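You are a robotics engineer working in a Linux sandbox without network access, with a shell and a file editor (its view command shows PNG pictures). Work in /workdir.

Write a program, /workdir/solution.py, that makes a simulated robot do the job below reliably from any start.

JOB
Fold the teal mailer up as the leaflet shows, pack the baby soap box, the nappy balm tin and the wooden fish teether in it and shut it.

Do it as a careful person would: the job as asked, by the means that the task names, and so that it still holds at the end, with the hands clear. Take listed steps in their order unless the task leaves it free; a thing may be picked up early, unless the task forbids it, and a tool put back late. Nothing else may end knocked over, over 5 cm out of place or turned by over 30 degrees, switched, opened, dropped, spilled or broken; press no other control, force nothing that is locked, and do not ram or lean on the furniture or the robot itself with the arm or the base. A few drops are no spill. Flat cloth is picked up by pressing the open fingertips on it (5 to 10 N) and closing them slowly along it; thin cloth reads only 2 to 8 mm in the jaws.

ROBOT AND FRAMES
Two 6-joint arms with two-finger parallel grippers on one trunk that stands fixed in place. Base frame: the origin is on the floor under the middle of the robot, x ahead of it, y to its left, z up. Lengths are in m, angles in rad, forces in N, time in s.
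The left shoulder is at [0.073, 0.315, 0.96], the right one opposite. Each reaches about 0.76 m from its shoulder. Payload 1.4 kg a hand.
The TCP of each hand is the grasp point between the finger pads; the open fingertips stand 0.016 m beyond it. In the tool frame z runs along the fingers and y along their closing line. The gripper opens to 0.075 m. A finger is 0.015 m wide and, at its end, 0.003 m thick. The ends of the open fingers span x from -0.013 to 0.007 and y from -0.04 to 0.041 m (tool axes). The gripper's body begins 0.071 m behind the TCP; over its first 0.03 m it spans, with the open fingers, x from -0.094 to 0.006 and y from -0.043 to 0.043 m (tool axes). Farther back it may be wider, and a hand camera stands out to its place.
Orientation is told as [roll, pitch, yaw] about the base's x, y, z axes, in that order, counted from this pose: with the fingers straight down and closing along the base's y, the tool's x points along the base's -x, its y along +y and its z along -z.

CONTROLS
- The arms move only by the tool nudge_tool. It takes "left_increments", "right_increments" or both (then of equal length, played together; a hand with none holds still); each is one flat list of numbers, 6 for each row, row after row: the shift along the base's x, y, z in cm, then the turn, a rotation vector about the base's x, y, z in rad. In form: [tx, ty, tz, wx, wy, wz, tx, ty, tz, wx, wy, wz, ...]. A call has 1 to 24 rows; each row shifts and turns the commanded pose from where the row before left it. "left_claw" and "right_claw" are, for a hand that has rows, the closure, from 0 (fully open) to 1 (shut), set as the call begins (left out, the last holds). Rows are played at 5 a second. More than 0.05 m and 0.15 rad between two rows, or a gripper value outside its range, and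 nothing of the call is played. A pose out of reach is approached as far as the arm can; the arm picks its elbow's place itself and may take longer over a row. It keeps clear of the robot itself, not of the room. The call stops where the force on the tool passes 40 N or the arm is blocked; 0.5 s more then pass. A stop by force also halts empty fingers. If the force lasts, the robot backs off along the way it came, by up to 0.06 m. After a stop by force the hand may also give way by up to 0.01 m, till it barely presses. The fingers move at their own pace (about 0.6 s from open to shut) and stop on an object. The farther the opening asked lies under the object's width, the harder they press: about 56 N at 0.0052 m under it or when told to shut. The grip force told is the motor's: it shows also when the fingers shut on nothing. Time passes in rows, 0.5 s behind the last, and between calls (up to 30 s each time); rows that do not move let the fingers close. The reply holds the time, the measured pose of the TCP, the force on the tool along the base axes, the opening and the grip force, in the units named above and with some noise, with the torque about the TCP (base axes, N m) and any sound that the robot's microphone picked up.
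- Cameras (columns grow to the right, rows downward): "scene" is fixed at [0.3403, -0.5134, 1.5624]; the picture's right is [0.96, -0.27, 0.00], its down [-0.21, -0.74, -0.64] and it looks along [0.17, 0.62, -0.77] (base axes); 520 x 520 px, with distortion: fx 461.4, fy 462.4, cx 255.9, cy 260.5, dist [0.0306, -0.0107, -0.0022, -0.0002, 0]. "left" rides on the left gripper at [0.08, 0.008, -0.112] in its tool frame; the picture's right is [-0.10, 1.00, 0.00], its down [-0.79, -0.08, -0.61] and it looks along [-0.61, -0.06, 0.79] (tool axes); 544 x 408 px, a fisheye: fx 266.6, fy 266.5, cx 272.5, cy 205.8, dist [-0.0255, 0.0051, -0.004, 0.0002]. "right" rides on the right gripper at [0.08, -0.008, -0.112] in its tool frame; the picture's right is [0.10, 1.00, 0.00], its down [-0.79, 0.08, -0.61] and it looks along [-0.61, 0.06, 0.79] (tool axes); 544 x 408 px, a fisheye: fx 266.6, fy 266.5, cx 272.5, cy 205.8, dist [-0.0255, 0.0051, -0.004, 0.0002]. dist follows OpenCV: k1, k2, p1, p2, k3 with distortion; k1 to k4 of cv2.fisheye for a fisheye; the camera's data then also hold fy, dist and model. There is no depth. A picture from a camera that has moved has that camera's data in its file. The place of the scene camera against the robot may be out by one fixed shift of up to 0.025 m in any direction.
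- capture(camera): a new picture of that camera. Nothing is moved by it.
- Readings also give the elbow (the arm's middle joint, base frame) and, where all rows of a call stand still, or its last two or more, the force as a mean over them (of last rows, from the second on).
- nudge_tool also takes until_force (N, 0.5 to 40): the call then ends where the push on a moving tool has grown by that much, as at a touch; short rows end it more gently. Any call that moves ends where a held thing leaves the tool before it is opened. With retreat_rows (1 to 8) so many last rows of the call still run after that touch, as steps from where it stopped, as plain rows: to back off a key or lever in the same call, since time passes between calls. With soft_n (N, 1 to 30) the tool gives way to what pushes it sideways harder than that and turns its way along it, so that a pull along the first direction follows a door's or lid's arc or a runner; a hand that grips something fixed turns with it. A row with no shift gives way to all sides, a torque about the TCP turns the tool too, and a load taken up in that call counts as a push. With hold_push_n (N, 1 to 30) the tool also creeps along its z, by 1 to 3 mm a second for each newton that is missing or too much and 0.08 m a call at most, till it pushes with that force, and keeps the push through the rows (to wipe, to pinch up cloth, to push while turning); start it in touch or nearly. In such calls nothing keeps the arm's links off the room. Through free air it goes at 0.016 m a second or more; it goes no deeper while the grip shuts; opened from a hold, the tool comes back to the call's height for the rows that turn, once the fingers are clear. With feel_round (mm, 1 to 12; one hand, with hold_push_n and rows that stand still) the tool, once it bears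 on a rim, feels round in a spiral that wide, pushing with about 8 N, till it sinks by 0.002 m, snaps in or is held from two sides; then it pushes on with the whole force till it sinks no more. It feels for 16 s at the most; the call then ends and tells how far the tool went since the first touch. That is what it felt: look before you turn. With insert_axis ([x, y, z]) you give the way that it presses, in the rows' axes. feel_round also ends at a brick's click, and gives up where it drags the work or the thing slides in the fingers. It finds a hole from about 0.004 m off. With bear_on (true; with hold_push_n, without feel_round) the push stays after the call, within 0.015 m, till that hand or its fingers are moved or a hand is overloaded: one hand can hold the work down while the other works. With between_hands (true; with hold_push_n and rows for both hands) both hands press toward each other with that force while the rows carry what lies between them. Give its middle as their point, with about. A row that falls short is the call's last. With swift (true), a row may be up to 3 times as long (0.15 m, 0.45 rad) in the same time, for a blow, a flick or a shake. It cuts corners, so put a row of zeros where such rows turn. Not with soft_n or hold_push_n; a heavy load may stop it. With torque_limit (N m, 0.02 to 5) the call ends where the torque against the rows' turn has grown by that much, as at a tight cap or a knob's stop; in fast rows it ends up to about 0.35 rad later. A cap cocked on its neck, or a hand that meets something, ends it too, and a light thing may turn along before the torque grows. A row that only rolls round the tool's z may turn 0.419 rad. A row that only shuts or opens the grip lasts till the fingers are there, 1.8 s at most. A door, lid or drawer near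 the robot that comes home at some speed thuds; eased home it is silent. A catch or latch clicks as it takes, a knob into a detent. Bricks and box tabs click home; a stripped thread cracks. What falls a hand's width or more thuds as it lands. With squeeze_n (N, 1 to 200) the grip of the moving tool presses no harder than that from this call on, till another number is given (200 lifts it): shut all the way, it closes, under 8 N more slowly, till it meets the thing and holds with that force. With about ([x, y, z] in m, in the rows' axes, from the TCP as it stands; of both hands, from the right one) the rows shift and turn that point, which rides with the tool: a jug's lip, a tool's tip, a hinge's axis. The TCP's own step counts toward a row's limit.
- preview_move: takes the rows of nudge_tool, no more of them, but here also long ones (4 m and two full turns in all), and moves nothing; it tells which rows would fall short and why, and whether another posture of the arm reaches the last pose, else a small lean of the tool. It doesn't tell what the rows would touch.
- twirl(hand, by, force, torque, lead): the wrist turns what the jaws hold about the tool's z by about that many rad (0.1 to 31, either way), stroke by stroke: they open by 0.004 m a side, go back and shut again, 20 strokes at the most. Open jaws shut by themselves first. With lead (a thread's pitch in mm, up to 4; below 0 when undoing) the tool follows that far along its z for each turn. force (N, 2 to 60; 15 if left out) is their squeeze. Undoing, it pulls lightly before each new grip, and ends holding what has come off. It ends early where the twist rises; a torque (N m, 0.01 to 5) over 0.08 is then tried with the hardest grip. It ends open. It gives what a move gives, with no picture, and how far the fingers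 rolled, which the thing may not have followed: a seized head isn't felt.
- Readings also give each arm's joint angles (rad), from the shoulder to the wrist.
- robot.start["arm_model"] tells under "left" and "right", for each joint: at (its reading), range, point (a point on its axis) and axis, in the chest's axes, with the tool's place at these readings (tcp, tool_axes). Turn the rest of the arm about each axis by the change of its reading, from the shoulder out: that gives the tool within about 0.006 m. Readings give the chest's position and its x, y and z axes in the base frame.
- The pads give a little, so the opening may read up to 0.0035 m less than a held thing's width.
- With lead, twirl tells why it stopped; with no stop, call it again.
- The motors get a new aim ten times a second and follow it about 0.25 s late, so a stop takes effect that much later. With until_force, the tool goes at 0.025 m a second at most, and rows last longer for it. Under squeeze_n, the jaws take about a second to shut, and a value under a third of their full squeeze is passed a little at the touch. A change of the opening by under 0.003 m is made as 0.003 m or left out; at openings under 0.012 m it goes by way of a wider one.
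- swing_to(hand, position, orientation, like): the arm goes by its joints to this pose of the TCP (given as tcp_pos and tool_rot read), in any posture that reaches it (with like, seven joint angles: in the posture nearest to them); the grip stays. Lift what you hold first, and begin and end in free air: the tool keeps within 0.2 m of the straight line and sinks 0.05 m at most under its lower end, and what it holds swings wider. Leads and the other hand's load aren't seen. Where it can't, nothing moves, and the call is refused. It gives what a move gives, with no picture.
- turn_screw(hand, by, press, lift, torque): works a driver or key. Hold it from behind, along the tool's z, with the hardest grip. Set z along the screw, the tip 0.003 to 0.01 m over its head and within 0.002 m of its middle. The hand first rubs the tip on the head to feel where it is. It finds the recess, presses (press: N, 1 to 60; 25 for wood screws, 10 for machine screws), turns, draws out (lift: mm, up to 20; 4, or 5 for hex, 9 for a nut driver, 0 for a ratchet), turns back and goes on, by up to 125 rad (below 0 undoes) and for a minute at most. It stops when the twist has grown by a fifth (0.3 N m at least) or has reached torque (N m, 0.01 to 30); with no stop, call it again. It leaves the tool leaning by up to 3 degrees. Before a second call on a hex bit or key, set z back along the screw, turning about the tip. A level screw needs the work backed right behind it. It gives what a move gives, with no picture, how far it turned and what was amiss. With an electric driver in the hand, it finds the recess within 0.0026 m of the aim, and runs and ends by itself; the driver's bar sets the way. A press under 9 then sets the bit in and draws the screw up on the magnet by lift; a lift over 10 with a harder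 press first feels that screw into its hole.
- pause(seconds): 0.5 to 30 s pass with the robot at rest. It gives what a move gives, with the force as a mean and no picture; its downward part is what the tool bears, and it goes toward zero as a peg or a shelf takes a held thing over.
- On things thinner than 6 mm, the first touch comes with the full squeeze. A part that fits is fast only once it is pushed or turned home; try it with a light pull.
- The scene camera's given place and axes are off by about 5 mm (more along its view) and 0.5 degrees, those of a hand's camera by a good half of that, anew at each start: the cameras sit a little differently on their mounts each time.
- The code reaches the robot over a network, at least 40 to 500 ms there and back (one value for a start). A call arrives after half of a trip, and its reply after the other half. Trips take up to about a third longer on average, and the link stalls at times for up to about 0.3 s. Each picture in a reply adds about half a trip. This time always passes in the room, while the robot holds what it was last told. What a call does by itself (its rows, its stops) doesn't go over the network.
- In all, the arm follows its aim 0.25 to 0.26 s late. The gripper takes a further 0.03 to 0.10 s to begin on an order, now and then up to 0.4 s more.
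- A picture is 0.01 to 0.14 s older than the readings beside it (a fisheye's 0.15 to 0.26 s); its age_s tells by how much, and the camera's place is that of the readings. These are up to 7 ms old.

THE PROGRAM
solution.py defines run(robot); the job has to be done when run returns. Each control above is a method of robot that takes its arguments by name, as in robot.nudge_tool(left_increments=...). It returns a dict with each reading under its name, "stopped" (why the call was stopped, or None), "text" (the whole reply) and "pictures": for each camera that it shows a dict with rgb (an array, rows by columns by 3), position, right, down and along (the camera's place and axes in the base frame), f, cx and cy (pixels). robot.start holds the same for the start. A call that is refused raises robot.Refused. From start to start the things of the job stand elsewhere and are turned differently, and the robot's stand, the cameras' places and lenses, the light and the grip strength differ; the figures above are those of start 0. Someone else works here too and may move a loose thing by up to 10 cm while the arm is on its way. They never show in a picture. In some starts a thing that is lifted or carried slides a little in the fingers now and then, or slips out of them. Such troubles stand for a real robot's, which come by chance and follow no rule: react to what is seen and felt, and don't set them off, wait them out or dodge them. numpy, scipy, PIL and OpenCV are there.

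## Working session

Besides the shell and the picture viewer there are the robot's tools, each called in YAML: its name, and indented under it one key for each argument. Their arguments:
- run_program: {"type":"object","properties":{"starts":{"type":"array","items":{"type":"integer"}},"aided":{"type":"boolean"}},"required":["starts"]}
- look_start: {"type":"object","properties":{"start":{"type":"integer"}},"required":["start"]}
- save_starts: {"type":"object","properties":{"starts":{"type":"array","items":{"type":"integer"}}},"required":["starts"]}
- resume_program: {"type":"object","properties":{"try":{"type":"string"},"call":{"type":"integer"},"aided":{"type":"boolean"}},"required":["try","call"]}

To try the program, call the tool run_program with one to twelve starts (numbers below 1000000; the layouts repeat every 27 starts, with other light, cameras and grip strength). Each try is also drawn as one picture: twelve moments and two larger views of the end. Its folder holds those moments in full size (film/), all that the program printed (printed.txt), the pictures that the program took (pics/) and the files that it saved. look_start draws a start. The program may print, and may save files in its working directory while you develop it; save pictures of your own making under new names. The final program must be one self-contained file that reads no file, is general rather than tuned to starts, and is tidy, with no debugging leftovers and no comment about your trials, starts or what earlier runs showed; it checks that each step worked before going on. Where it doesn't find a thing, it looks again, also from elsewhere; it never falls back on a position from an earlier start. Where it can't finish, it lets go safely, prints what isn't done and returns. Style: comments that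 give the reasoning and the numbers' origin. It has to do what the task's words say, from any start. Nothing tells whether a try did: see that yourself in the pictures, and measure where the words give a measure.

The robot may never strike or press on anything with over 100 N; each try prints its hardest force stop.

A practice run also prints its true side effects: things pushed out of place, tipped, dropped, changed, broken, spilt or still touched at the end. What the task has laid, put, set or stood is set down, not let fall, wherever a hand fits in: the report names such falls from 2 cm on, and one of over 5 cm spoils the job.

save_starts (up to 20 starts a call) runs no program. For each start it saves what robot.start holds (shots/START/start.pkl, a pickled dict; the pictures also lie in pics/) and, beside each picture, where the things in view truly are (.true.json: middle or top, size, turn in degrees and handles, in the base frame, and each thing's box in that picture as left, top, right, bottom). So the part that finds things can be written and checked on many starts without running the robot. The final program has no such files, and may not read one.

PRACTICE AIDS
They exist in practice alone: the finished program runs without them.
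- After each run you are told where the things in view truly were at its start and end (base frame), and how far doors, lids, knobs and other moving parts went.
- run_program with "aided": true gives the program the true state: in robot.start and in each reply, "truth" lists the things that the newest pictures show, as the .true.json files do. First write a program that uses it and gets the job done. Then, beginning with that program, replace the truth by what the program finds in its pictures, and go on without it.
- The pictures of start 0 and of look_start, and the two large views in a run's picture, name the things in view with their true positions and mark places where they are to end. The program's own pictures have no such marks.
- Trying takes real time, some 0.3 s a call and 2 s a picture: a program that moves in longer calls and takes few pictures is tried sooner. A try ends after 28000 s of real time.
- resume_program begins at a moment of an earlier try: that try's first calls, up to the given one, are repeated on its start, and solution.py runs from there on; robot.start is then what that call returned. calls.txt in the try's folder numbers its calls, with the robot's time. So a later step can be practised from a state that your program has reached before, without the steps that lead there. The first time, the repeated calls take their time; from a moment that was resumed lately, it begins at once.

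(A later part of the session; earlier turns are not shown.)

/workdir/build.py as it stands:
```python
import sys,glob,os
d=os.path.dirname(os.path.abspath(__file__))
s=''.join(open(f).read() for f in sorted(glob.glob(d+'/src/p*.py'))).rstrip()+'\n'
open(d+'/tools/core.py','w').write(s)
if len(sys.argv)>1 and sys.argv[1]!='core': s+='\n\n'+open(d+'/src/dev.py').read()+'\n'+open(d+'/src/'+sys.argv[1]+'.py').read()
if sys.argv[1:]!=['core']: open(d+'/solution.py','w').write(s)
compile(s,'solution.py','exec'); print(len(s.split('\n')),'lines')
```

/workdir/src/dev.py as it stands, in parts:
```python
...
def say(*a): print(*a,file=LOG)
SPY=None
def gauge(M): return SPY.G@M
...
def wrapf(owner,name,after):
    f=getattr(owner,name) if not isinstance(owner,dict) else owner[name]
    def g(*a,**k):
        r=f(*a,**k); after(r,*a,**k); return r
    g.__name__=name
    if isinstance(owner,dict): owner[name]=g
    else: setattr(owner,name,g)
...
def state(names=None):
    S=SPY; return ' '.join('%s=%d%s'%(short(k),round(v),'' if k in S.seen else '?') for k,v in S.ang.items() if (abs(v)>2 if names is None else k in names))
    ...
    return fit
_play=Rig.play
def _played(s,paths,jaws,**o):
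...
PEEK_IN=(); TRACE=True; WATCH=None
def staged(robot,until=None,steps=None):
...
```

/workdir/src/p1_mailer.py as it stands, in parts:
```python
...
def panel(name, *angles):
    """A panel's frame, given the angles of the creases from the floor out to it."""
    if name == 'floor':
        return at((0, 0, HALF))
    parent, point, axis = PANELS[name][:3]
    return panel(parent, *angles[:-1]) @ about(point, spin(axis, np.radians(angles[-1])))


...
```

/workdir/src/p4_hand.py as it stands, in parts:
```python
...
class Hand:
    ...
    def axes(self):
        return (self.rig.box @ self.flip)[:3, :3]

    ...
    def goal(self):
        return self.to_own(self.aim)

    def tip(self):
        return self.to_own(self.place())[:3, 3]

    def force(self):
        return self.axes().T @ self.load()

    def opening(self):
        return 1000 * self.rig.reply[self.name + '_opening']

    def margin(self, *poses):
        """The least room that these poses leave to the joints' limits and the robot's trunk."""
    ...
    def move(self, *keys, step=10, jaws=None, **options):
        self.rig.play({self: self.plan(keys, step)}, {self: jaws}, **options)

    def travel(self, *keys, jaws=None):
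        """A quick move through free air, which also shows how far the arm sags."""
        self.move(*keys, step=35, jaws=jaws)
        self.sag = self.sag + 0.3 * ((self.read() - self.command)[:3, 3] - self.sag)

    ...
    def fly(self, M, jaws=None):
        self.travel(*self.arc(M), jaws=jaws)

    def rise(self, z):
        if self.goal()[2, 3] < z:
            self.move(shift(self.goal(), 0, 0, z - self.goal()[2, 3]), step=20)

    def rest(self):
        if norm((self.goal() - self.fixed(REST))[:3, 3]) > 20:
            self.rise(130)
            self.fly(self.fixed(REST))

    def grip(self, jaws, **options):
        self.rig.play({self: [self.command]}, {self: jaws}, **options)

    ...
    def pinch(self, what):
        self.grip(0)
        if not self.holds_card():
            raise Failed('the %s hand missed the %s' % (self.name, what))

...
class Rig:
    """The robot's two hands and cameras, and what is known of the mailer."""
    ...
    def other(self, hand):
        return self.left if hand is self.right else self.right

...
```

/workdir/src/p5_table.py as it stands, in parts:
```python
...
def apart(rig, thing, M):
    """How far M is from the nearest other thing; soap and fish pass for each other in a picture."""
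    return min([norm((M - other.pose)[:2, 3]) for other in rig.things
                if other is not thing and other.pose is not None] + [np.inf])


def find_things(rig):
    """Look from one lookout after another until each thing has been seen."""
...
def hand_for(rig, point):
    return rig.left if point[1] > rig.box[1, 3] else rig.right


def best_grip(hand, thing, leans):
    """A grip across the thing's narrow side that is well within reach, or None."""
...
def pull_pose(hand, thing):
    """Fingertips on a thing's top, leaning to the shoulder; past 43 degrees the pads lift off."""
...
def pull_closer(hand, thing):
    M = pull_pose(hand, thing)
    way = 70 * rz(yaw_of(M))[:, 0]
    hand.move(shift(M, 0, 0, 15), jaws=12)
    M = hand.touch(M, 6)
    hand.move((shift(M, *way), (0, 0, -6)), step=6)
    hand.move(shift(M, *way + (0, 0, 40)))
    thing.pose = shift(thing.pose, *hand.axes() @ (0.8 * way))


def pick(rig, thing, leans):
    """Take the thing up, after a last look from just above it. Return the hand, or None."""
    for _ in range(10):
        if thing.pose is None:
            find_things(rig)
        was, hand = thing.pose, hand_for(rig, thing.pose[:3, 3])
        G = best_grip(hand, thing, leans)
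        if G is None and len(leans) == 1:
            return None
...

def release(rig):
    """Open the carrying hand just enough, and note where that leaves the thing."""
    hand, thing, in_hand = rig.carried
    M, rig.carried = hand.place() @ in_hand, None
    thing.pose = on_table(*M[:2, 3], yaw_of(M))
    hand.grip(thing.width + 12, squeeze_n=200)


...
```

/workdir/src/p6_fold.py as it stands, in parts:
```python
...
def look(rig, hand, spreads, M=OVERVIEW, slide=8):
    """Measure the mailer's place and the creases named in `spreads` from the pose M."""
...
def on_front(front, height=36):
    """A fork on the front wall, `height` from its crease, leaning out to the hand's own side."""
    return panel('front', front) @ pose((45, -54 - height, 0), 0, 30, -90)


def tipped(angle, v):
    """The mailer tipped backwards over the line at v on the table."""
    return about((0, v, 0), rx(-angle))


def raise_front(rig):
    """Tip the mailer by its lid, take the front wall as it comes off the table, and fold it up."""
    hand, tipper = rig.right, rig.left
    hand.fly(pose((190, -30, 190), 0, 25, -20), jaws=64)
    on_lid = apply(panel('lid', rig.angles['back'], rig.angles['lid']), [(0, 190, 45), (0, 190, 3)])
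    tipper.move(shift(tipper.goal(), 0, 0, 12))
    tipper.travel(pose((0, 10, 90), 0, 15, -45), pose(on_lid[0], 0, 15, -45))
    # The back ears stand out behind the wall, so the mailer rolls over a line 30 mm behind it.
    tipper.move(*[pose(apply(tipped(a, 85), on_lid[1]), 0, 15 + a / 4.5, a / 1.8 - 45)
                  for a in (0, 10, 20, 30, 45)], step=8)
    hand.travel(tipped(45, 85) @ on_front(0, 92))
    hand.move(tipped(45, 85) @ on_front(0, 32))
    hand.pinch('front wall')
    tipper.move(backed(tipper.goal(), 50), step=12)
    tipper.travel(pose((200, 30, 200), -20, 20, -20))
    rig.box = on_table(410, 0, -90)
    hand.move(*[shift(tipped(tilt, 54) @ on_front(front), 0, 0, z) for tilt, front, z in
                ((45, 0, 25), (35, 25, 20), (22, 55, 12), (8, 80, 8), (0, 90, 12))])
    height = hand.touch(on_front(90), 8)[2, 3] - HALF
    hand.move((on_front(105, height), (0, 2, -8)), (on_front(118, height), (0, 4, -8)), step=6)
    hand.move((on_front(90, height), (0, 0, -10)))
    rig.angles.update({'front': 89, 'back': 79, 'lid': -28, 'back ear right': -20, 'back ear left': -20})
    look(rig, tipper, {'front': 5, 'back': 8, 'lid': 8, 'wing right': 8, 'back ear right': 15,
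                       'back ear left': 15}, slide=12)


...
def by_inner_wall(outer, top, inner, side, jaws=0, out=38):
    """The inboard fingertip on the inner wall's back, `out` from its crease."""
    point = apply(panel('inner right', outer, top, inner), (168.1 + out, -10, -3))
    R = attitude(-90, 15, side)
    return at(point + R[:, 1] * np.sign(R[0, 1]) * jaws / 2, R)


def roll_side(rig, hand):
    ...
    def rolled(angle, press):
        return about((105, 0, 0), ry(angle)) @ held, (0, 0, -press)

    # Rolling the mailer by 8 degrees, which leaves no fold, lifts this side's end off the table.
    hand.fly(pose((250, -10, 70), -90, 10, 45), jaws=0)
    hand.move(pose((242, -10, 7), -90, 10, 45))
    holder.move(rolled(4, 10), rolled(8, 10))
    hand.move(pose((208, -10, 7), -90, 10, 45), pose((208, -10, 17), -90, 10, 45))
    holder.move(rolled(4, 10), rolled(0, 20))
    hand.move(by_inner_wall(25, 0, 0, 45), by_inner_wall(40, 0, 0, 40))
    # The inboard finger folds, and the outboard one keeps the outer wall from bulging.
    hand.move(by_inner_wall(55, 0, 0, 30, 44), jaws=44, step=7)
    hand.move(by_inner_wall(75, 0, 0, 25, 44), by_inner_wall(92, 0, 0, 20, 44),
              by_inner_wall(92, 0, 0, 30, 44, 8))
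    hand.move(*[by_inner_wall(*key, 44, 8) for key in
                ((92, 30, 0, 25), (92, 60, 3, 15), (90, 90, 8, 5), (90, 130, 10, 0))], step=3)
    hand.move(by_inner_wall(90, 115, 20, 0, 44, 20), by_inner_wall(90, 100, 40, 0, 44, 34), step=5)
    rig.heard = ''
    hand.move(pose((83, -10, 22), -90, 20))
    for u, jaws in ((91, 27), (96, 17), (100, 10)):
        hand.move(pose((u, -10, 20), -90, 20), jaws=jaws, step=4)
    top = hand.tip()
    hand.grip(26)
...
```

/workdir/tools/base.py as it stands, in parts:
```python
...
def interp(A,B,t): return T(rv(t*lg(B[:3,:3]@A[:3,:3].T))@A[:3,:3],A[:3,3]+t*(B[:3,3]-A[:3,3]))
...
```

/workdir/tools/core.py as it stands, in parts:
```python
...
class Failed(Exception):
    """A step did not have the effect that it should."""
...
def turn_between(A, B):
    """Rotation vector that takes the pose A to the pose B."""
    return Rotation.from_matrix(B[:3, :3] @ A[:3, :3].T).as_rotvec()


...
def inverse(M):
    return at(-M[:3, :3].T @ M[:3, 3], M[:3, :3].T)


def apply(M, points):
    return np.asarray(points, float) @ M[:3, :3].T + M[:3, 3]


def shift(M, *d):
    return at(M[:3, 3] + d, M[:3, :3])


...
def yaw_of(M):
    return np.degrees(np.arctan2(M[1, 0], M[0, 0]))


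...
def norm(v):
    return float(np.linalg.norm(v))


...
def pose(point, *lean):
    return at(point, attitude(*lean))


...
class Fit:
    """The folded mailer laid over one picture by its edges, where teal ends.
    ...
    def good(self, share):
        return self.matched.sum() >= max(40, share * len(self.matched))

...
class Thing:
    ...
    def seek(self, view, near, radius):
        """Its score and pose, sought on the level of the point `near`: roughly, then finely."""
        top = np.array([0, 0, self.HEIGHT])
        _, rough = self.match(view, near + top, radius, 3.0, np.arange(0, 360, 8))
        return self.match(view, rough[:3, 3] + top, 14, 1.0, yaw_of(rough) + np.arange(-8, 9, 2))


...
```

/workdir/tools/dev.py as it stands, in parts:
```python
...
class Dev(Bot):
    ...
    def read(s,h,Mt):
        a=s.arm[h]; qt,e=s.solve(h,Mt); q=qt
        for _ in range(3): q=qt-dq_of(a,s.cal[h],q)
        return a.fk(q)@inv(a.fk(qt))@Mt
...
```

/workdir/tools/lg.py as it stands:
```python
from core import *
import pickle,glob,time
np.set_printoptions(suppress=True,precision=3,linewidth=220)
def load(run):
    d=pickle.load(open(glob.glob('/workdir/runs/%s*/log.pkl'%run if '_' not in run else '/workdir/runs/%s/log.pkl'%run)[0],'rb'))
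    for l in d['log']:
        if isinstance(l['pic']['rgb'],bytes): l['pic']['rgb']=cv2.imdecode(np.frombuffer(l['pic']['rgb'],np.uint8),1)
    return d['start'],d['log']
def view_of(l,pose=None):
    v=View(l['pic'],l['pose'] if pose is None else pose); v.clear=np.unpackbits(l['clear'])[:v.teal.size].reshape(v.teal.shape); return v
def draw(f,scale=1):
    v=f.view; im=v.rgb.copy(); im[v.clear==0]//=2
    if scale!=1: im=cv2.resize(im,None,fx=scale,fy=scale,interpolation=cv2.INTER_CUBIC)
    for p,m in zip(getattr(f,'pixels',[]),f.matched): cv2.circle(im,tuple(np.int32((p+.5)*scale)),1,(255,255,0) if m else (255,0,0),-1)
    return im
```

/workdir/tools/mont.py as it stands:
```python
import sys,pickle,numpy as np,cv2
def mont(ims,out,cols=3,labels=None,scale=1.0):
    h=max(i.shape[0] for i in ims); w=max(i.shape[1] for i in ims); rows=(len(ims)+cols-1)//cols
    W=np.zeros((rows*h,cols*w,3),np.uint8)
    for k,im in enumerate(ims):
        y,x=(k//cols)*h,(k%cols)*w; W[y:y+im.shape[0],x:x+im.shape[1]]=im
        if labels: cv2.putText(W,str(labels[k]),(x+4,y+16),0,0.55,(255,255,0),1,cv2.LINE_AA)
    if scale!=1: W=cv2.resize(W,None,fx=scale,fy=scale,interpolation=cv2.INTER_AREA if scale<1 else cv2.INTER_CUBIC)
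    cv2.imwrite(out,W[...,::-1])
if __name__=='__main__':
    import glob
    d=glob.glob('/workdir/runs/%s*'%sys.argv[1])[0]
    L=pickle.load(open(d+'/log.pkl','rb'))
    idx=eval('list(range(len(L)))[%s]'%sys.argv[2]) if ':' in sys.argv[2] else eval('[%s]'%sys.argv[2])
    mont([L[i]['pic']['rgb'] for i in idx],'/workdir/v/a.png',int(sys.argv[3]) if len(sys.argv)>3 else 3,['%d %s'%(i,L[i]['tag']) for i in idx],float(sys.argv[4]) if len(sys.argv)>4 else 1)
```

```bash
cd /workdir/tools; python3 build.py 2>/dev/null; cd ..; python3 build.py core; cd tools; cat > t2.py <<'E'
from lg import *
from mont import mont
st,log=load('090_start1'); ims=[l['pic']['rgb'] for l in log if l['n'] in (88,89,93,94)][:2]
st,log=load('090_start13')
ims+=[l['pic']['rgb'] for l in log if l['n']>=241][:6]
mont(ims,'../v/a.png',3)
E
python3 t2.py
```

```text
1411 lines
```

View /workdir/v/a.png

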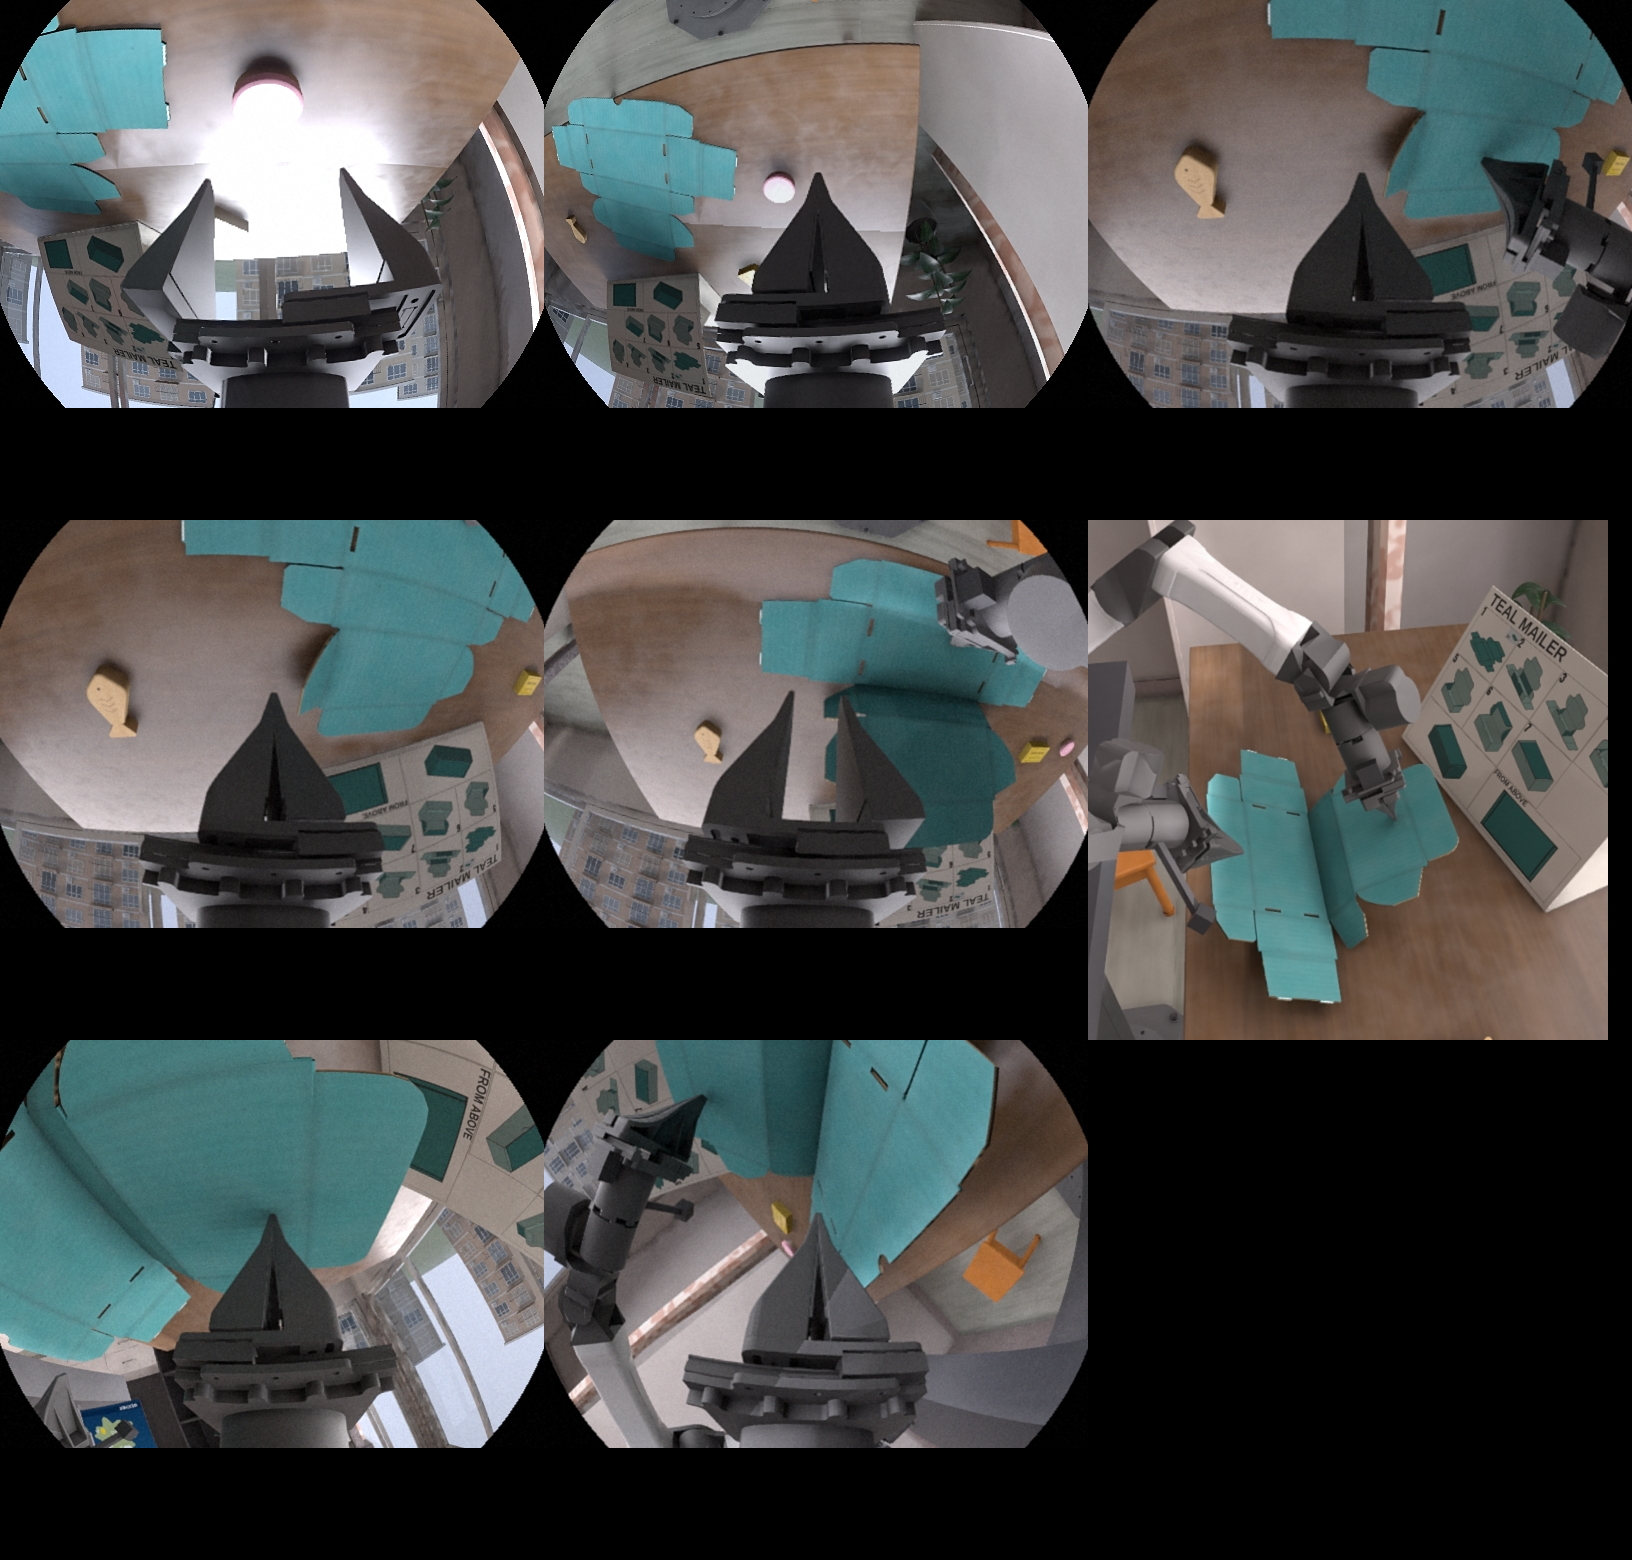

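```bash
cd /workdir; python3 - <<'E'
s=open('src/p5_table.py').read()
old=s[s.index("def pick(rig"):s.index("def release(rig")]
new='''def sight_thing(rig, hand, thing, G):
    """Look from just above the grip G, or more steeply if glare hides the thing; has it stayed?"""
    was, thing.pose = thing.pose, None
    for lookout in shift(G, 0, 0, 70), pose(G[:3, 3] + (0, 0, 100), yaw_of(G), -8):
        if hand.margin(lookout) > 0:
            hand.fly(lookout, jaws=75)
            score, M = thing.seek(rig.view(hand), was[:3, 3], 130)
            moved = norm((M - was)[:3, 3])
            # A weak match is believed if it falls just where the thing was seen before.
            if score > np.interp(moved, [5, 15], [0.45, 0.88]) and apart(rig, thing, M) > 45:
                thing.pose = M
                return moved < 12
    return False


def pick(rig, thing, leans):
    """Take the thing up, after a last look from close by. Return the hand, or None."""
    for _ in range(10):
        if thing.pose is None:
            find_things(rig)
        hand = hand_for(rig, thing.pose[:3, 3])
        G = best_grip(hand, thing, leans)
        if G is None and len(leans) == 1:
            return None
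        rig.other(hand).rest()
        hand.rise(75)
        if not sight_thing(rig, hand, thing, pull_pose(hand, thing) if G is None else G):
            continue
        G = best_grip(hand, thing, leans)
        if G is None:
            if len(leans) > 1:
                pull_closer(hand, thing)
            continue
        if norm(turn_between(G, hand.goal())) > 0.2:
            hand.fly(shift(G, 0, 0, 70))
        hand.move(shift(G, 0, 0, 30), G, step=12)
        if hand.force()[2] < 9:  # more would be a finger standing on the thing
            hand.grip(0, squeeze_n=20)
            if abs(hand.opening() - thing.width) < 9:
                rig.carried = hand, thing, inverse(hand.aim) @ thing.pose
                return hand
            hand.grip(75, squeeze_n=200)
    raise Failed('the %s could not be picked up' % thing.name)


'''
s=s.replace(old,new)
s=s.replace("    hand.move(shift(M, 0, 0, 15), jaws=12)\n","    hand.fly(shift(M, 0, 0, 40), jaws=12)\n")
open('src/p5_table.py','w').write(s)
s=open('src/p6_fold.py').read()
old=s[s.index("    on_lid = apply("):s.index("    hand.pinch('front wall')\n    tipper")]
new='''    on_lid = apply(panel('lid', rig.angles['back'], rig.angles['lid']), [(0, 190, 45), (0, 190, 3)])
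    tipper.move(shift(tipper.goal(), 0, 0, 12))
    tipper.travel(pose((0, 10, 90), 0, 15, -45), pose(on_lid[0], 0, 15, -45))
    # The back ears stand out behind the wall, so the mailer rolls over a line 30 mm behind it.
    # Of the fingers' 55 degrees, about 15 go into the creases.
    tipper.move(*[pose(apply(tipped(a, 85), on_lid[1]), 0, 15 + a / 5.5, a / 2.2 - 45)
                  for a in range(0, 56, 11)], step=8)
    rig.angles.update({'back': rig.angles['back'] - 9, 'lid': rig.angles['lid'] - 5,
                       'back ear right': -25, 'back ear left': -25})
    view, spreads = rig.view(hand), {'back': 5, 'lid': 5, 'back ear right': 10, 'back ear left': 10}
    fit = max((Fit(view, shift(rig.box @ tipped(a, 85), slid, 0, 0), rig.angles, spreads, 1e-3, (8, 3))
               for a in (30, 38, 46) for slid in (0, 12)), key=lambda fit: fit.score)
    if not fit.good(0.6):
        raise Failed('the mailer is not tipped as it should be')
    mailer = inverse(rig.box) @ fit.error @ fit.box
    hand.travel(mailer @ on_front(0, 92))
    hand.move(mailer @ on_front(0, 33))
'''
s=s.replace(old,new)
open('src/p6_fold.py','w').write(s)
s=open('src/dev.py').read()
s=s.replace("_play=Rig.play","""def _good(r,f,share):
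    if traceback.extract_stack()[-3].name=='raise_front':
        M=f.error@f.box; say('#%d tipped'%SPY.n,'%d/%d'%(f.matched.sum(),len(f.matched)),'tilt %.0f/%.0f'%(np.degrees(np.arccos(M[2,2])),SPY.tilt),M[:3,3].round(),gauge(SPY.box)[:2,3].round() if SPY.box is not None else '',state())
wrapf(Fit,'good',_good)
_play=Rig.play""")
open('src/dev.py','w').write(s)
E
python3 build.py x_all
```

```text
1565 lines
```

resume_program:
  try: "090_start13"
  call: 279
  aided: true

```text
start 13: the program ran to its end; ended at 535 s after 82 calls; force stops 0; side effects: gift mailer front is still touched; picture: runs/091_start13/film.png
truly, at the start (base frame, m): teal mailer middle [0.377, 0.026, 0.741], turned -56.0 degrees; baby soap box middle [0.519, 0.36, 0.749], turned 94.0 degrees; teal mailer inside top [0.38, 0.029, 0.743], turned -56.0 degrees; nappy balm tin middle [0.491, 0.491, 0.749], turned -19.0 degrees; wooden fish teether middle [0.653, -0.179, 0.749], turned -90.0 degrees; teal mailer left inner wall middle [0.267, 0.19, 0.741], turned to 0.0 degrees (shut 90.0, open 0.0); teal mailer left wall top middle [0.285, 0.163, 0.741], turned to 0.0 degrees (shut 90.0, open 0.0); teal mailer left back ear middle [0.376, 0.175, 0.741], turned to 0.0 degrees (shut 90.0, open 0.0); teal mailer left outer wall middle [0.303, 0.136, 0.741], turned to -0.0 degrees (shut 90.0, open 0.0); teal mailer left lid wing middle [0.451, 0.212, 0.741], turned to 0.0 degrees (shut 90.0, open 0.0); teal mailer left front ear middle [0.24, 0.084, 0.741], turned to -0.0 degrees (shut 90.0, open 0.0); teal mailer back wall middle [0.446, 0.073, 0.741], turned to -0.0 degrees (shut 90.0, open 0.0); teal mailer lid middle [0.513, 0.118, 0.741], turned to -0.0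 degrees (shut 90.0, open 0.0); teal mailer front wall middle [0.308, -0.02, 0.741], turned to -0.0 degrees (shut 90.0, open 0.0); teal mailer tuck flap middle [0.578, 0.161, 0.741], turned to -0.0 degrees (shut 90.0, open 0.0); teal mailer right front ear middle [0.378, -0.122, 0.741], turned to -0.0 degrees (shut 90.0, open 0.0)
truly, at the end (base frame, m): teal mailer middle [0.418, -0.006, 0.741], turned -89.0 degrees; baby soap box middle [0.519, 0.36, 0.749], turned 94.0 degrees; teal mailer inside top [0.422, -0.006, 0.743], turned -89.0 degrees; nappy balm tin middle [0.491, 0.491, 0.749], turned -19.0 degrees; wooden fish teether middle [0.575, -0.304, 0.749], turned -178.0 degrees; teal mailer front wall middle [0.364, -0.007, 0.77], turned to 89.9 degrees (shut 90.0, open 0.0); teal mailer right front ear middle [0.366, -0.13, 0.769], turned to 0.0 degrees (shut 90.0, open 0.0); teal mailer right outer wall middle [0.42, -0.139, 0.742], turned to 0.9 degrees (shut 90.0, open 0.0); teal mailer left inner wall middle [0.417, 0.148, 0.819], turned to 1.4 degrees (shut 90.0, open 0.0); teal mailer back wall middle [0.477, -0.006, 0.77], turned to 80.7 degrees (shut 90.0, open 0.0); teal mailer right wall top middle [0.42, -0.171, 0.742], turned to 0.3 degrees (shut 90.0, open 0.0); teal mailer right back ear middle [0.485, -0.128, 0.768], turned to -18.0 degrees (shut 90.0, open 0.0); teal mailer left wall top middle [0.417, 0.135, 0.79], turned to 13.5 degrees (shut 90.0, open 0.0); teal mailer left front ear middle [0.387, 0.095, 0.769], turned to 86.4 degrees (shut 90.0, open 0.0); teal mailer right inner wall middle [0.42, -0.203, 0.743], turned to -0.0 degrees (shut 90.0, open 0.0); teal mailer lid middle [0.513, -0.005, 0.841], turned to -26.5 degrees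 (shut 90.0, open 0.0)
truly, parts that move: teal mailer left inner wall turns from 90 (shut) to 0 (open) degrees: 0 at the start, 0 to 13.5 on the way, 1.4 at the end; teal mailer left wall top turns from 90 (shut) to 0 (open) degrees: 0 at the start, 0 to 32.9 on the way, 13.5 at the end; teal mailer left back ear turns from 90 (shut) to 0 (open) degrees: 0 at the start, -40.2 to 165.1 on the way, 86.8 at the end; teal mailer left outer wall turns from 90 (shut) to 0 (open) degrees: -0 at the start, -0 to 91.4 on the way, 78.6 at the end; teal mailer left lid wing turns from 90 (shut) to 0 (open) degrees: 0 at the start, 0 to 1.5 on the way, 1.2 at the end; teal mailer left front ear turns from 90 (shut) to 0 (open) degrees: -0 at the start, -0 to 164.1 on the way, 86.4 at the end; teal mailer back wall turns from 90 (shut) to 0 (open) degrees: -0 at the start, -0 to 161.5 on the way, 80.7 at the end; teal mailer lid turns from 90 (shut) to 0 (open) degrees: -0 at the start, -55.3 to 3.8 on the way, -26.5 at the end
FAILED in fold_left 358 Failed('the left side wall has not locked')
```

```bash
cd /workdir; cut -c1-220 runs/091_start13/log.txt | grep -v '^  File\|^    '; tail -n +13 runs/057_start9/printed.txt | tail -12; for r in 060 062 063 064 065 066 067; do echo == $r; tail -n +5 runs/${r}_start9/solution.py | head -4 | cut -c1-200; grep '^#' runs/${r}_start9/printed.txt | tail -14 | cut -c1-130; done | tail -60
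```

```text
resume 0.0010111874208078345
==== raise_front at call 279, t=404, real 0
  #280 raise_front:1254 r [191 -30 190] lag [-1  0  0] F [-1  2  1] op 64.0 
  #281 raise_front:1256 l [ 16 -27  18] lag [-2  1  1] F [ 0  0 -2] op 0.0 
  #282 raise_front:1257 l [  2  53 149] lag [-2 -1  0] F [ 0  0 -2] op 0.0 
  #284 raise_front:1260 l [  1 196  73] lag [-1 -1 -2] F [ 3 -5  0] op 0.0 
#286 tipped 250/288 tilt 37/37 [400.   3. 789.] [400.   3.] bel=-31 back=75 lid=-27 ber=-32 wr=11
  #287 raise_front:1270 r [ 44 -89 138] lag [1 1 0] F [ 1 -1  2] op 64.0 
  #288 raise_front:1271 r [ 46 -41 102] lag [-2  0  1] F [ 1 -2  0] op 64.0 
  #289 raise_front:1272 r [ 46 -41 102] lag [-1 -1  0] F [0 0 1] op 2.5 
  #290 raise_front:1273 l [ 20 183 113] lag [ 1 -4  0] F [-2  3  0] op 0.0 
  #291 raise_front:1274 l [201  34 202] lag [-1 -4 -2] F [-2  3  1] op 0.0 
  #292 raise_front:1276 r [ 42 -49  53] lag [ 3 -5 -4] F [ 0 -3  3] op 2.5 
#300 touch right [ 40.7 -48.3  35.6] F [ 2. -2.  7.]
  #301 raise_front:1279 r [ 44 -33  31] lag [ 1 -5  1] F [ 0 -6  7] op 2.5 
  #302 raise_front:1280 r [ 43 -46  36] lag [ 2 -8 -1] F [-3  2  8] op 2.5 
#305 look raise_front left 208/215 err (1 2 0.1) moved (-3 7 0.7) front 86/88 back 76/74 lid -30/-27 wr 9/11 ber -23/-18 bel -22/-31? | off:  
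==== fold_left at call 307, t=454, real 61
#310 look fold_ears left 209/214 err (-1 3 0.4) moved (-1 3 0.4) front 86/88 back 75/74 lid -27/-27 bel -25/-31? | off:  
  #312 fold_ears:1320 l [152 -73  92] lag [-2  0  1] F [ 0  2 -2] op 0.0 
  #313 fold_ears:1321 l [131 -74  23] lag [-1  1  1] F [ 1 -1  2] op 0.0 
  #314 fold_ears:1322 l [ 66 -40  23] lag [-1 -5  0] F [0 0 1] op 0.0 
  #315 fold_ears:1323 l [136 -22  82] lag [0 0 2] F [-1  0 -2] op 0.0 
  #316 fold_ears:1325 l [163 102  49] lag [0 1 0] F [-1 -7  2] op 0.0 
  #317 fold_ears:1326 l [123  90  19] lag [ 0 -2  0] F [ 0  6 -2] op 0.0 
  #318 fold_ears:1327 l [66 46 24] lag [-1  4  1] F [ 1 -2  2] op 0.0 
  #319 fold_ears:1328 l [116  31  32] lag [ 0 -2 -1] F [-1 -4  1] op 0.0 
  #320 fold_ears:1330 l [88 83 42] lag [-3  0  3] F [ 2  1 -1] op 0.0 
  #321 fold_ears:1331 l [87 58 45] lag [-2  0  1] F [ 1  5 -1] op 0.0 
  #322 fold_ears:1332 l [86 73 44] lag [-1  1  1] F [ 1  2 -2] op 0.0 
  #323 fold_ears:1333 l [190  19  90] lag [0 1 0] F [-1  3 -1] op 0.0 
#326 look fold_ears left 282/302 err (1 2 0.1) moved (3 2 -0.2) front 87/88 back 81/81 lid -26/-27? fel 81/84 bel 83/85 | off:  
  #328 roll_side:1355 l [251 -10  71] lag [-1  0 -1] F [-1 -2  0] op 0.0 
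  #329 roll_side:1356 l [244  -9   7] lag [-2 -1  0] F [-2 -1  0] op 0.0 
  #330 roll_side:1357 r [ 55 -51  39] lag [-3 -2  4] F [-4  3  5] op 2.5 
  #331 roll_side:1358 l [208 -10  14] lag [0 0 3] F [ 1 -1  0] op 0.0 
  #332 roll_side:1359 r [ 56 -54  36] lag [-11   0  -1] F [ 6  0 25] op 2.5 
  #333 roll_side:1360 l [188 -10  61] lag [-4  0  4] F [ 3 -1 -3] op 0.0 
  #334 roll_side:1362 l [186  -9  71] lag [-2 -1  2] F [2 2 0] op 44.0 
  #335 roll_side:1363 l [126  -8  63] lag [-3 -2  0] F [-1  1  2] op 44.2 
  #336 roll_side:1365 l [118  -9  53] lag [-5 -1 -2] F [2 1 3] op 44.0 
  #337 roll_side:1367 l [122 -10  43] lag [-28   0  -9] F [11 -2 16] op 43.2 
  #338 roll_side:1369 l [127  -5  39] lag [-44  -5 -17] F [15  0 30] op 42.5 
  #339 roll_side:1371 l [121  -6  31] lag [-30  -4 -11] F [10 -1 20] op 26.2 
  #340 roll_side:1371 l [116  -7  25] lag [-20  -3  -5] F [ 6  2 10] op 16.5 
  #341 roll_side:1371 l [112  -8  22] lag [-12  -2  -2] F [4 1 6] op 8.8 
  #342 roll_side:1373 l [121  -8  23] lag [-21  -2  -3] F [ 7  1 10] op 25.0 
  #343 roll_side:1374 l [114  -7  84] lag [-1 -1  2] F [ 0  0 -2] op 25.7 
  #344 roll_side:1375 l [114  -7  84] lag [-1 -1  2] F [ 0  0 -1] op 1.5 
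#353 touch left [111.    0.9  54.4] F [0. 1. 0.]
  #354 roll_side:1377 l [112   3  83] lag [-1 -3  1] F [-2  4  0] op 1.5 
#357 look roll_side left 127/187 err (3 3 0.4) moved (14 1 0.2) back 83/81 lid -32/-26 ol 91/79? tl 90/14 il 90/1 | off:  
Traceback (most recent call last):
<run_path>.Failed: the left side wall has not locked

#52 tilted [ 40 -52  75] F [-1  0 -1] F=71 B=80 eFL=86 eBL=84 oL=0 tL=0 iL=0 box [-4  0] 1
#55 flat [ 46 -57  40] F [ 1  1 12] F=90 B=80 eFL=86 eBL=84 oL=8 tL=6 iL=5 box [ 6 -4] 0
#59 90 [-126  -10   96] F [-3 -2  1] F=90 B=80 eFL=89 eBL=89 oL=86 tL=7 iL=6 box [0 0] 0
#61 t50 [-94 -11  86] F [-4 -3  2] F=90 B=80 eFL=90 eBL=90 oL=90 tL=37 iL=14 box [0 0] 0
#64 t90 [-83 -11  64] F [-3 -3  3] F=90 B=80 eFL=90 eBL=91 oL=90 tL=58 iL=33 box [0 0] 0
#66 i30 [-84 -10  45] F [-2 -4  2] F=90 B=81 eFL=90 eBL=91 oL=90 tL=63 iL=55 box [0 0] 0
#69 down [-81  -8  25] F [1 4 0] F=90 B=81 eFL=90 eBL=90 oL=90 tL=68 iL=70 box [0 0] 0
#71 27 [-92  -8  23] F [1 2 0] F=90 B=82 eFL=90 eBL=92 oL=90 tL=73 iL=84 box [0 0] 0
#74 shut [-100   -8   22] F [2 3 1] F=90 B=82 eFL=90 eBL=90 oL=90 tL=67 iL=113 box [0 0] 0
0.0084
#77 open [-98  -8  22] F [1 0 1] F=90 B=82 oL=88 tL=61 iL=97 box [0 0] 0
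calls 77 {'F': 90, 'B': 82, 'lid': -27, 'eBR': -19, 'wR': 13, 'eFL': 89, 'eBL': 89, 'oL': 88, 'tL': 61, 'iL': 97, 'wL': 1}
    j.snap('scene'); j.sync(); h=L; S=lambda M: sd(h,M); K='F B oL tL iL'
    def see(tag,h=R): j.snap('right'); j.say(tag,h,K)
    L.reset()
    R.grip(25); R.back(45); see('free')
#4 free [ 64 -56  75] F [ 0  1 -2] F=82 B=85 oL=90 tL=73 iL=107 box [0 1] 0
#6 near [-28 -38  93] F [ 0 -1  1] F=82 B=85 oL=90 tL=73 iL=107 box [0 1] 0
#8 over [-91 -40  65] F [ 7 -3  1] F=82 B=85 oL=90 tL=75 iL=105 box [-14   0] -1
#10 z64 [-94 -37  61] F [4 0 2] F=82 B=85 oL=90 tL=75 iL=105 box [-14   0] 0
#12 z61 [-95 -37  58] F [ 2 -1  1] F=82 B=85 oL=90 tL=75 iL=105 box [-13   0] 0
#14 z58 [-95 -37  55] F [ 4 -1  2] F=82 B=85 oL=90 tL=75 iL=105 box [-12   0] 0
#16 z55 [-96 -37  52] F [ 3 -3  0] F=82 B=85 oL=90 tL=75 iL=105 box [-11   0] 0
#18 z52 [-96 -37  50] F [0 0 1] F=82 B=85 oL=90 tL=75 iL=105 box [-10   1] 0
#20 off [-84 -39  69] F [ 0  0 -4] F=82 B=85 oL=90 tL=75 iL=106 box [-5  2] 0
#22 open [-80 -41  68] F [ 1  2 -4] F=82 B=85 oL=90 tL=74 iL=105 box [-7  2] 0
== 065
    j.snap('scene'); j.sync(); h=L; S=lambda M: sd(h,M); K='F B oL tL iL'
    def see(tag,h=L): j.snap('right'); j.say(tag,h,K)
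    R.travel(at((20,-20,75),att(-10,10,45)),op=40); see('R',R)
    L.move(S(ST(100,75))); see('up')
#3 R [-27  55  48] F [-1  1  0] F=82 B=82 oL=90 tL=75 iL=104 box [ 2 15] 6
#5 up [-104  -15   72] F [ 1  1 -1] F=82 B=82 oL=90 tL=75 iL=104 box [ 0 15] 6
#15 6 [-99  -5  58] F [-3 -4  3] F=81 B=82 oL=90 tL=55 iL=121 box [ 2 24] 0
#17 n10 [-98  -1  60] F [1 0 7] F=81 B=82 oL=90 tL=55 iL=121 box [ 3 24] 0
#19 n15 [-98  -2  60] F [-1 -1 12] F=81 B=82 oL=90 tL=55 iL=121 box [ 3 24] 0
#21 n20 [-98  -2  60] F [ 0 -1 16] F=81 B=82 oL=90 tL=55 iL=121 box [ 3 24] 0
#23 n25 [-98  -2  60] F [ 0 -1 23] F=81 B=82 oL=90 tL=56 iL=121 box [ 3 24] 0
#25 n30 [-98  -1  60] F [ 1  2 27] F=81 B=82 oL=90 tL=56 iL=120 box [ 3 24] 0
#27 off [-98  -2  78] F [ 0  0 -2] F=81 B=82 oL=90 tL=52 iL=121 box [-2 26] 0
== 066
    j.snap('scene'); j.sync(); h=L; S=lambda M: sd(h,M); K='F B oL tL iL'
    def see(tag,h=L): j.snap('right'); j.say(tag,h,K)
    R.travel(at((10,-40,110),att(-90,0,45)),op=40); see('R',R)
    L.move(S(ST(100,85))); see('up')
#3 R [  9 -38 108] F [-2  4 -2] F=82 B=85 oL=90 tL=74 iL=105 box [0 0] 0
#5 up [-100   -9   83] F [ 1  0 -1] F=82 B=85 oL=90 tL=74 iL=105 box [0 0] 0
#7 shut [-101   -9   84] F [ 0 -1 -1] F=82 B=85 oL=90 tL=74 iL=105 box [0 0] 0
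#15 6 [-100   -1   61] F [-1 -3  4] F=83 B=85 oL=90 tL=80 iL=99 box [0 0] 0
#17 n10 [-98   3  63] F [ 1  3 11] F=85 B=88 oL=90 tL=81 iL=98 box [0 0] 0
#19 n15 [-99   1  62] F [ 0  0 14] F=87 B=88 oL=90 tL=84 iL=96 box [0 0] 0
#21 n20 [-99   1  62] F [-1  0 17] F=87 B=88 oL=90 tL=90 iL=90 box [0 0] 0
#23 n25 [-98   1  61] F [ 1  2 22] F=87 B=88 oL=90 tL=95 iL=86 box [0 0] 0
#25 n30 [-98   0  61] F [ 1  1 25] F=87 B=88 oL=90 tL=95 iL=86 box [0 0] 0
#27 off [-99   0  80] F [ 1  0 -1] F=87 B=88 oL=90 tL=94 iL=86 box [-1 -1] 0
== 067
    j.snap('scene'); j.sync()
    chain(j,L,R); swap(j,L,R); ears(j,R,86); j.sync(); R.move(at((140,20,75),att(-90,20,40))); chain(j,R,L)
#39 12 [-97   1  63] F [ 1  3 11] F=90 B=88 eFL=90 eBL=90 oL=90 tL=80 iL=99 box [-1  0] 0
#41 22 [-98   2  62] F [ 1  2 21] F=90 B=88 eFL=90 eBL=90 oL=90 tL=86 iL=94 box [-1  0] 0
#43 off [-97   0  91] F [-1 -2 -1] F=90 B=88 eFL=90 eBL=89 oL=90 tL=86 iL=93 box [-1  0] 0
#57 held [-44 -56  39] F [ 0  0 10] F=89 B=88 box [ 0 -1] 0
#61 front [ 62 -34  28] F [ 0  3 -1] F=88 B=88 eFR=160 eBR=-19 box [-2  1] 1
#66 at [119  89  28] F [ 0  0 -1] F=88 B=? eFR=? eBR=-19 box [0 0] 0
#68 back [63 42 23] F [ 1 -4  0] F=88 B=88 eFR=84 eBR=172 box [0 0] 0
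#70 off [111  31  31] F [ 0 -2  2] F=88 B=? eFR=84 eBR=91 box [0 0] 0
#76 rolled [-50 -52  46] F [ 2  3 10] F=88 B=88 eFR=84 eBR=? oR=1 tR=0 iR=0 box [-1 -2] -1
#79 flat [-47 -56  39] F [-5  0 21] F=88 B=88 eFR=84 eBR=91 oR=13 tR=8 iR=7 box [ 0 -2] -1
#81 40 [185  -3  67] F [ 3  3 -2] F=88 B=? eFR=84 eBR=91 oR=35 tR=10 iR=9 box [0 0] 0
#84 90 [123  -6  99] F [ 2 -2  0] F=88 B=? eFR=89 eBR=91 oR=88 tR=7 iR=6 box [0 0] 0
#87 t [107  -4  58] F [ 2 -3  4] F=88 B=? eFR=90 eBR=91 oR=90 tR=93 iR=8 box [0 0] 0
#89 s34 [91 -3 42] F [ 2 -2  4] F=88 B=? eFR=90 eBR=91 oR=90 tR=99 iR=25 box [0 0] 0
```

```bash
cd /workdir; python3 - <<'E'
s=open('src/p6_fold.py').read()
s=s.replace('''    holder.move(rolled(4, 10), rolled(0, 20))
''','''    holder.move(rolled(4, 10), rolled(0, 18))
    rig.box = shift(rig.box, *holder.axes() @ ((holder.tip() - held[:3, 3]) * (1, 1, 0)))
''')
s=s.replace('''    hand.move(by_inner_wall(75, 0, 0, 25, 44), by_inner_wall(92, 0, 0, 20, 44),
              by_inner_wall(92, 0, 0, 30, 44, 8))
''','''    hand.move(by_inner_wall(75, 0, 0, 25, 44), by_inner_wall(92, 0, 0, 20, 44))
    rig.angles.update({'outer' + side: 87, 'top' + side: 7, 'inner' + side: 6,
                       'front ear' + side: 89, 'back ear' + side: 89})
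    look(rig, hand, {'front': 3, 'back': 3, 'lid': 3, 'outer' + side: 5}, None, slide=5)
    hand.move(by_inner_wall(92, 0, 0, 20, 44), by_inner_wall(92, 0, 0, 30, 44, 8))
''')
open('src/p6_fold.py','w').write(s)
E
cat > src/x_all.py <<'E'
ORACLE=True; PEEK_IN=('fold_left',); WATCH=[n+' left' for n in ('outer','top','inner')]+['front','back']
def run(robot): staged(robot)
E
python3 build.py x_all
```

```text
1569 lines
```

resume_program:
  try: "091_start13"
  call: 307
  aided: true

```text
start 13: the program ran to its end; ended at 549 s after 89 calls; force stops 0; side effects: gift mailer front is still touched; picture: runs/092_start13/film.png
truly, at the start (base frame, m): teal mailer middle [0.377, 0.026, 0.741], turned -56.0 degrees; baby soap box middle [0.519, 0.36, 0.749], turned 94.0 degrees; teal mailer inside top [0.38, 0.029, 0.743], turned -56.0 degrees; nappy balm tin middle [0.491, 0.491, 0.749], turned -19.0 degrees; wooden fish teether middle [0.653, -0.179, 0.749], turned -90.0 degrees; teal mailer left inner wall middle [0.267, 0.19, 0.741], turned to 0.0 degrees (shut 90.0, open 0.0); teal mailer left wall top middle [0.285, 0.163, 0.741], turned to 0.0 degrees (shut 90.0, open 0.0); teal mailer left back ear middle [0.376, 0.175, 0.741], turned to 0.0 degrees (shut 90.0, open 0.0); teal mailer left outer wall middle [0.303, 0.136, 0.741], turned to -0.0 degrees (shut 90.0, open 0.0); teal mailer left lid wing middle [0.451, 0.212, 0.741], turned to 0.0 degrees (shut 90.0, open 0.0); teal mailer left front ear middle [0.24, 0.084, 0.741], turned to -0.0 degrees (shut 90.0, open 0.0); teal mailer back wall middle [0.446, 0.073, 0.741], turned to -0.0 degrees (shut 90.0, open 0.0); teal mailer lid middle [0.513, 0.118, 0.741], turned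 to -0.0 degrees (shut 90.0, open 0.0); teal mailer front wall middle [0.308, -0.02, 0.741], turned to -0.0 degrees (shut 90.0, open 0.0); teal mailer tuck flap middle [0.578, 0.161, 0.741], turned to -0.0 degrees (shut 90.0, open 0.0); teal mailer right front ear middle [0.378, -0.122, 0.741], turned to -0.0 degrees (shut 90.0, open 0.0)
truly, at the end (base frame, m): teal mailer middle [0.419, -0.006, 0.741], turned -90.0 degrees; baby soap box middle [0.519, 0.36, 0.749], turned 94.0 degrees; teal mailer inside top [0.423, -0.006, 0.743], turned -90.0 degrees; nappy balm tin middle [0.491, 0.491, 0.749], turned -19.0 degrees; wooden fish teether middle [0.575, -0.304, 0.749], turned -178.0 degrees; teal mailer front wall middle [0.365, -0.006, 0.77], turned to 89.8 degrees (shut 90.0, open 0.0); teal mailer right front ear middle [0.366, -0.13, 0.769], turned to 0.0 degrees (shut 90.0, open 0.0); teal mailer right outer wall middle [0.42, -0.138, 0.742], turned to 0.9 degrees (shut 90.0, open 0.0); teal mailer left inner wall middle [0.417, 0.147, 0.82], turned to 1.4 degrees (shut 90.0, open 0.0); teal mailer back wall middle [0.477, -0.005, 0.77], turned to 80.8 degrees (shut 90.0, open 0.0); teal mailer right wall top middle [0.42, -0.171, 0.742], turned to 0.3 degrees (shut 90.0, open 0.0); teal mailer right back ear middle [0.485, -0.128, 0.768], turned to -18.1 degrees (shut 90.0, open 0.0); teal mailer left wall top middle [0.417, 0.135, 0.79], turned to 15.1 degrees (shut 90.0, open 0.0); teal mailer left front ear middle [0.387, 0.095, 0.769], turned to 86.4 degrees (shut 90.0, open 0.0); teal mailer right inner wall middle [0.42, -0.203, 0.743], turned to -0.0 degrees (shut 90.0, open 0.0); teal mailer lid middle [0.513, -0.005, 0.841], turned to -26.3 degrees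 (shut 90.0, open 0.0)
truly, parts that move: teal mailer left inner wall turns from 90 (shut) to 0 (open) degrees: 0 at the start, 0 to 11.9 on the way, 1.4 at the end; teal mailer left wall top turns from 90 (shut) to 0 (open) degrees: 0 at the start, 0 to 34.9 on the way, 15.1 at the end; teal mailer left back ear turns from 90 (shut) to 0 (open) degrees: 0 at the start, -40.2 to 165.1 on the way, 86.8 at the end; teal mailer left outer wall turns from 90 (shut) to 0 (open) degrees: -0 at the start, -0 to 91.4 on the way, 78.4 at the end; teal mailer left lid wing turns from 90 (shut) to 0 (open) degrees: 0 at the start, 0 to 1.6 on the way, 1.2 at the end; teal mailer left front ear turns from 90 (shut) to 0 (open) degrees: -0 at the start, -0 to 164.6 on the way, 86.4 at the end; teal mailer back wall turns from 90 (shut) to 0 (open) degrees: -0 at the start, -0 to 92.6 on the way, 80.8 at the end; teal mailer lid turns from 90 (shut) to 0 (open) degrees: -0 at the start, -27.1 to -0 on the way, -26.3 at the end
FAILED in fold_left 393 Failed('the left side wall has not locked')
```

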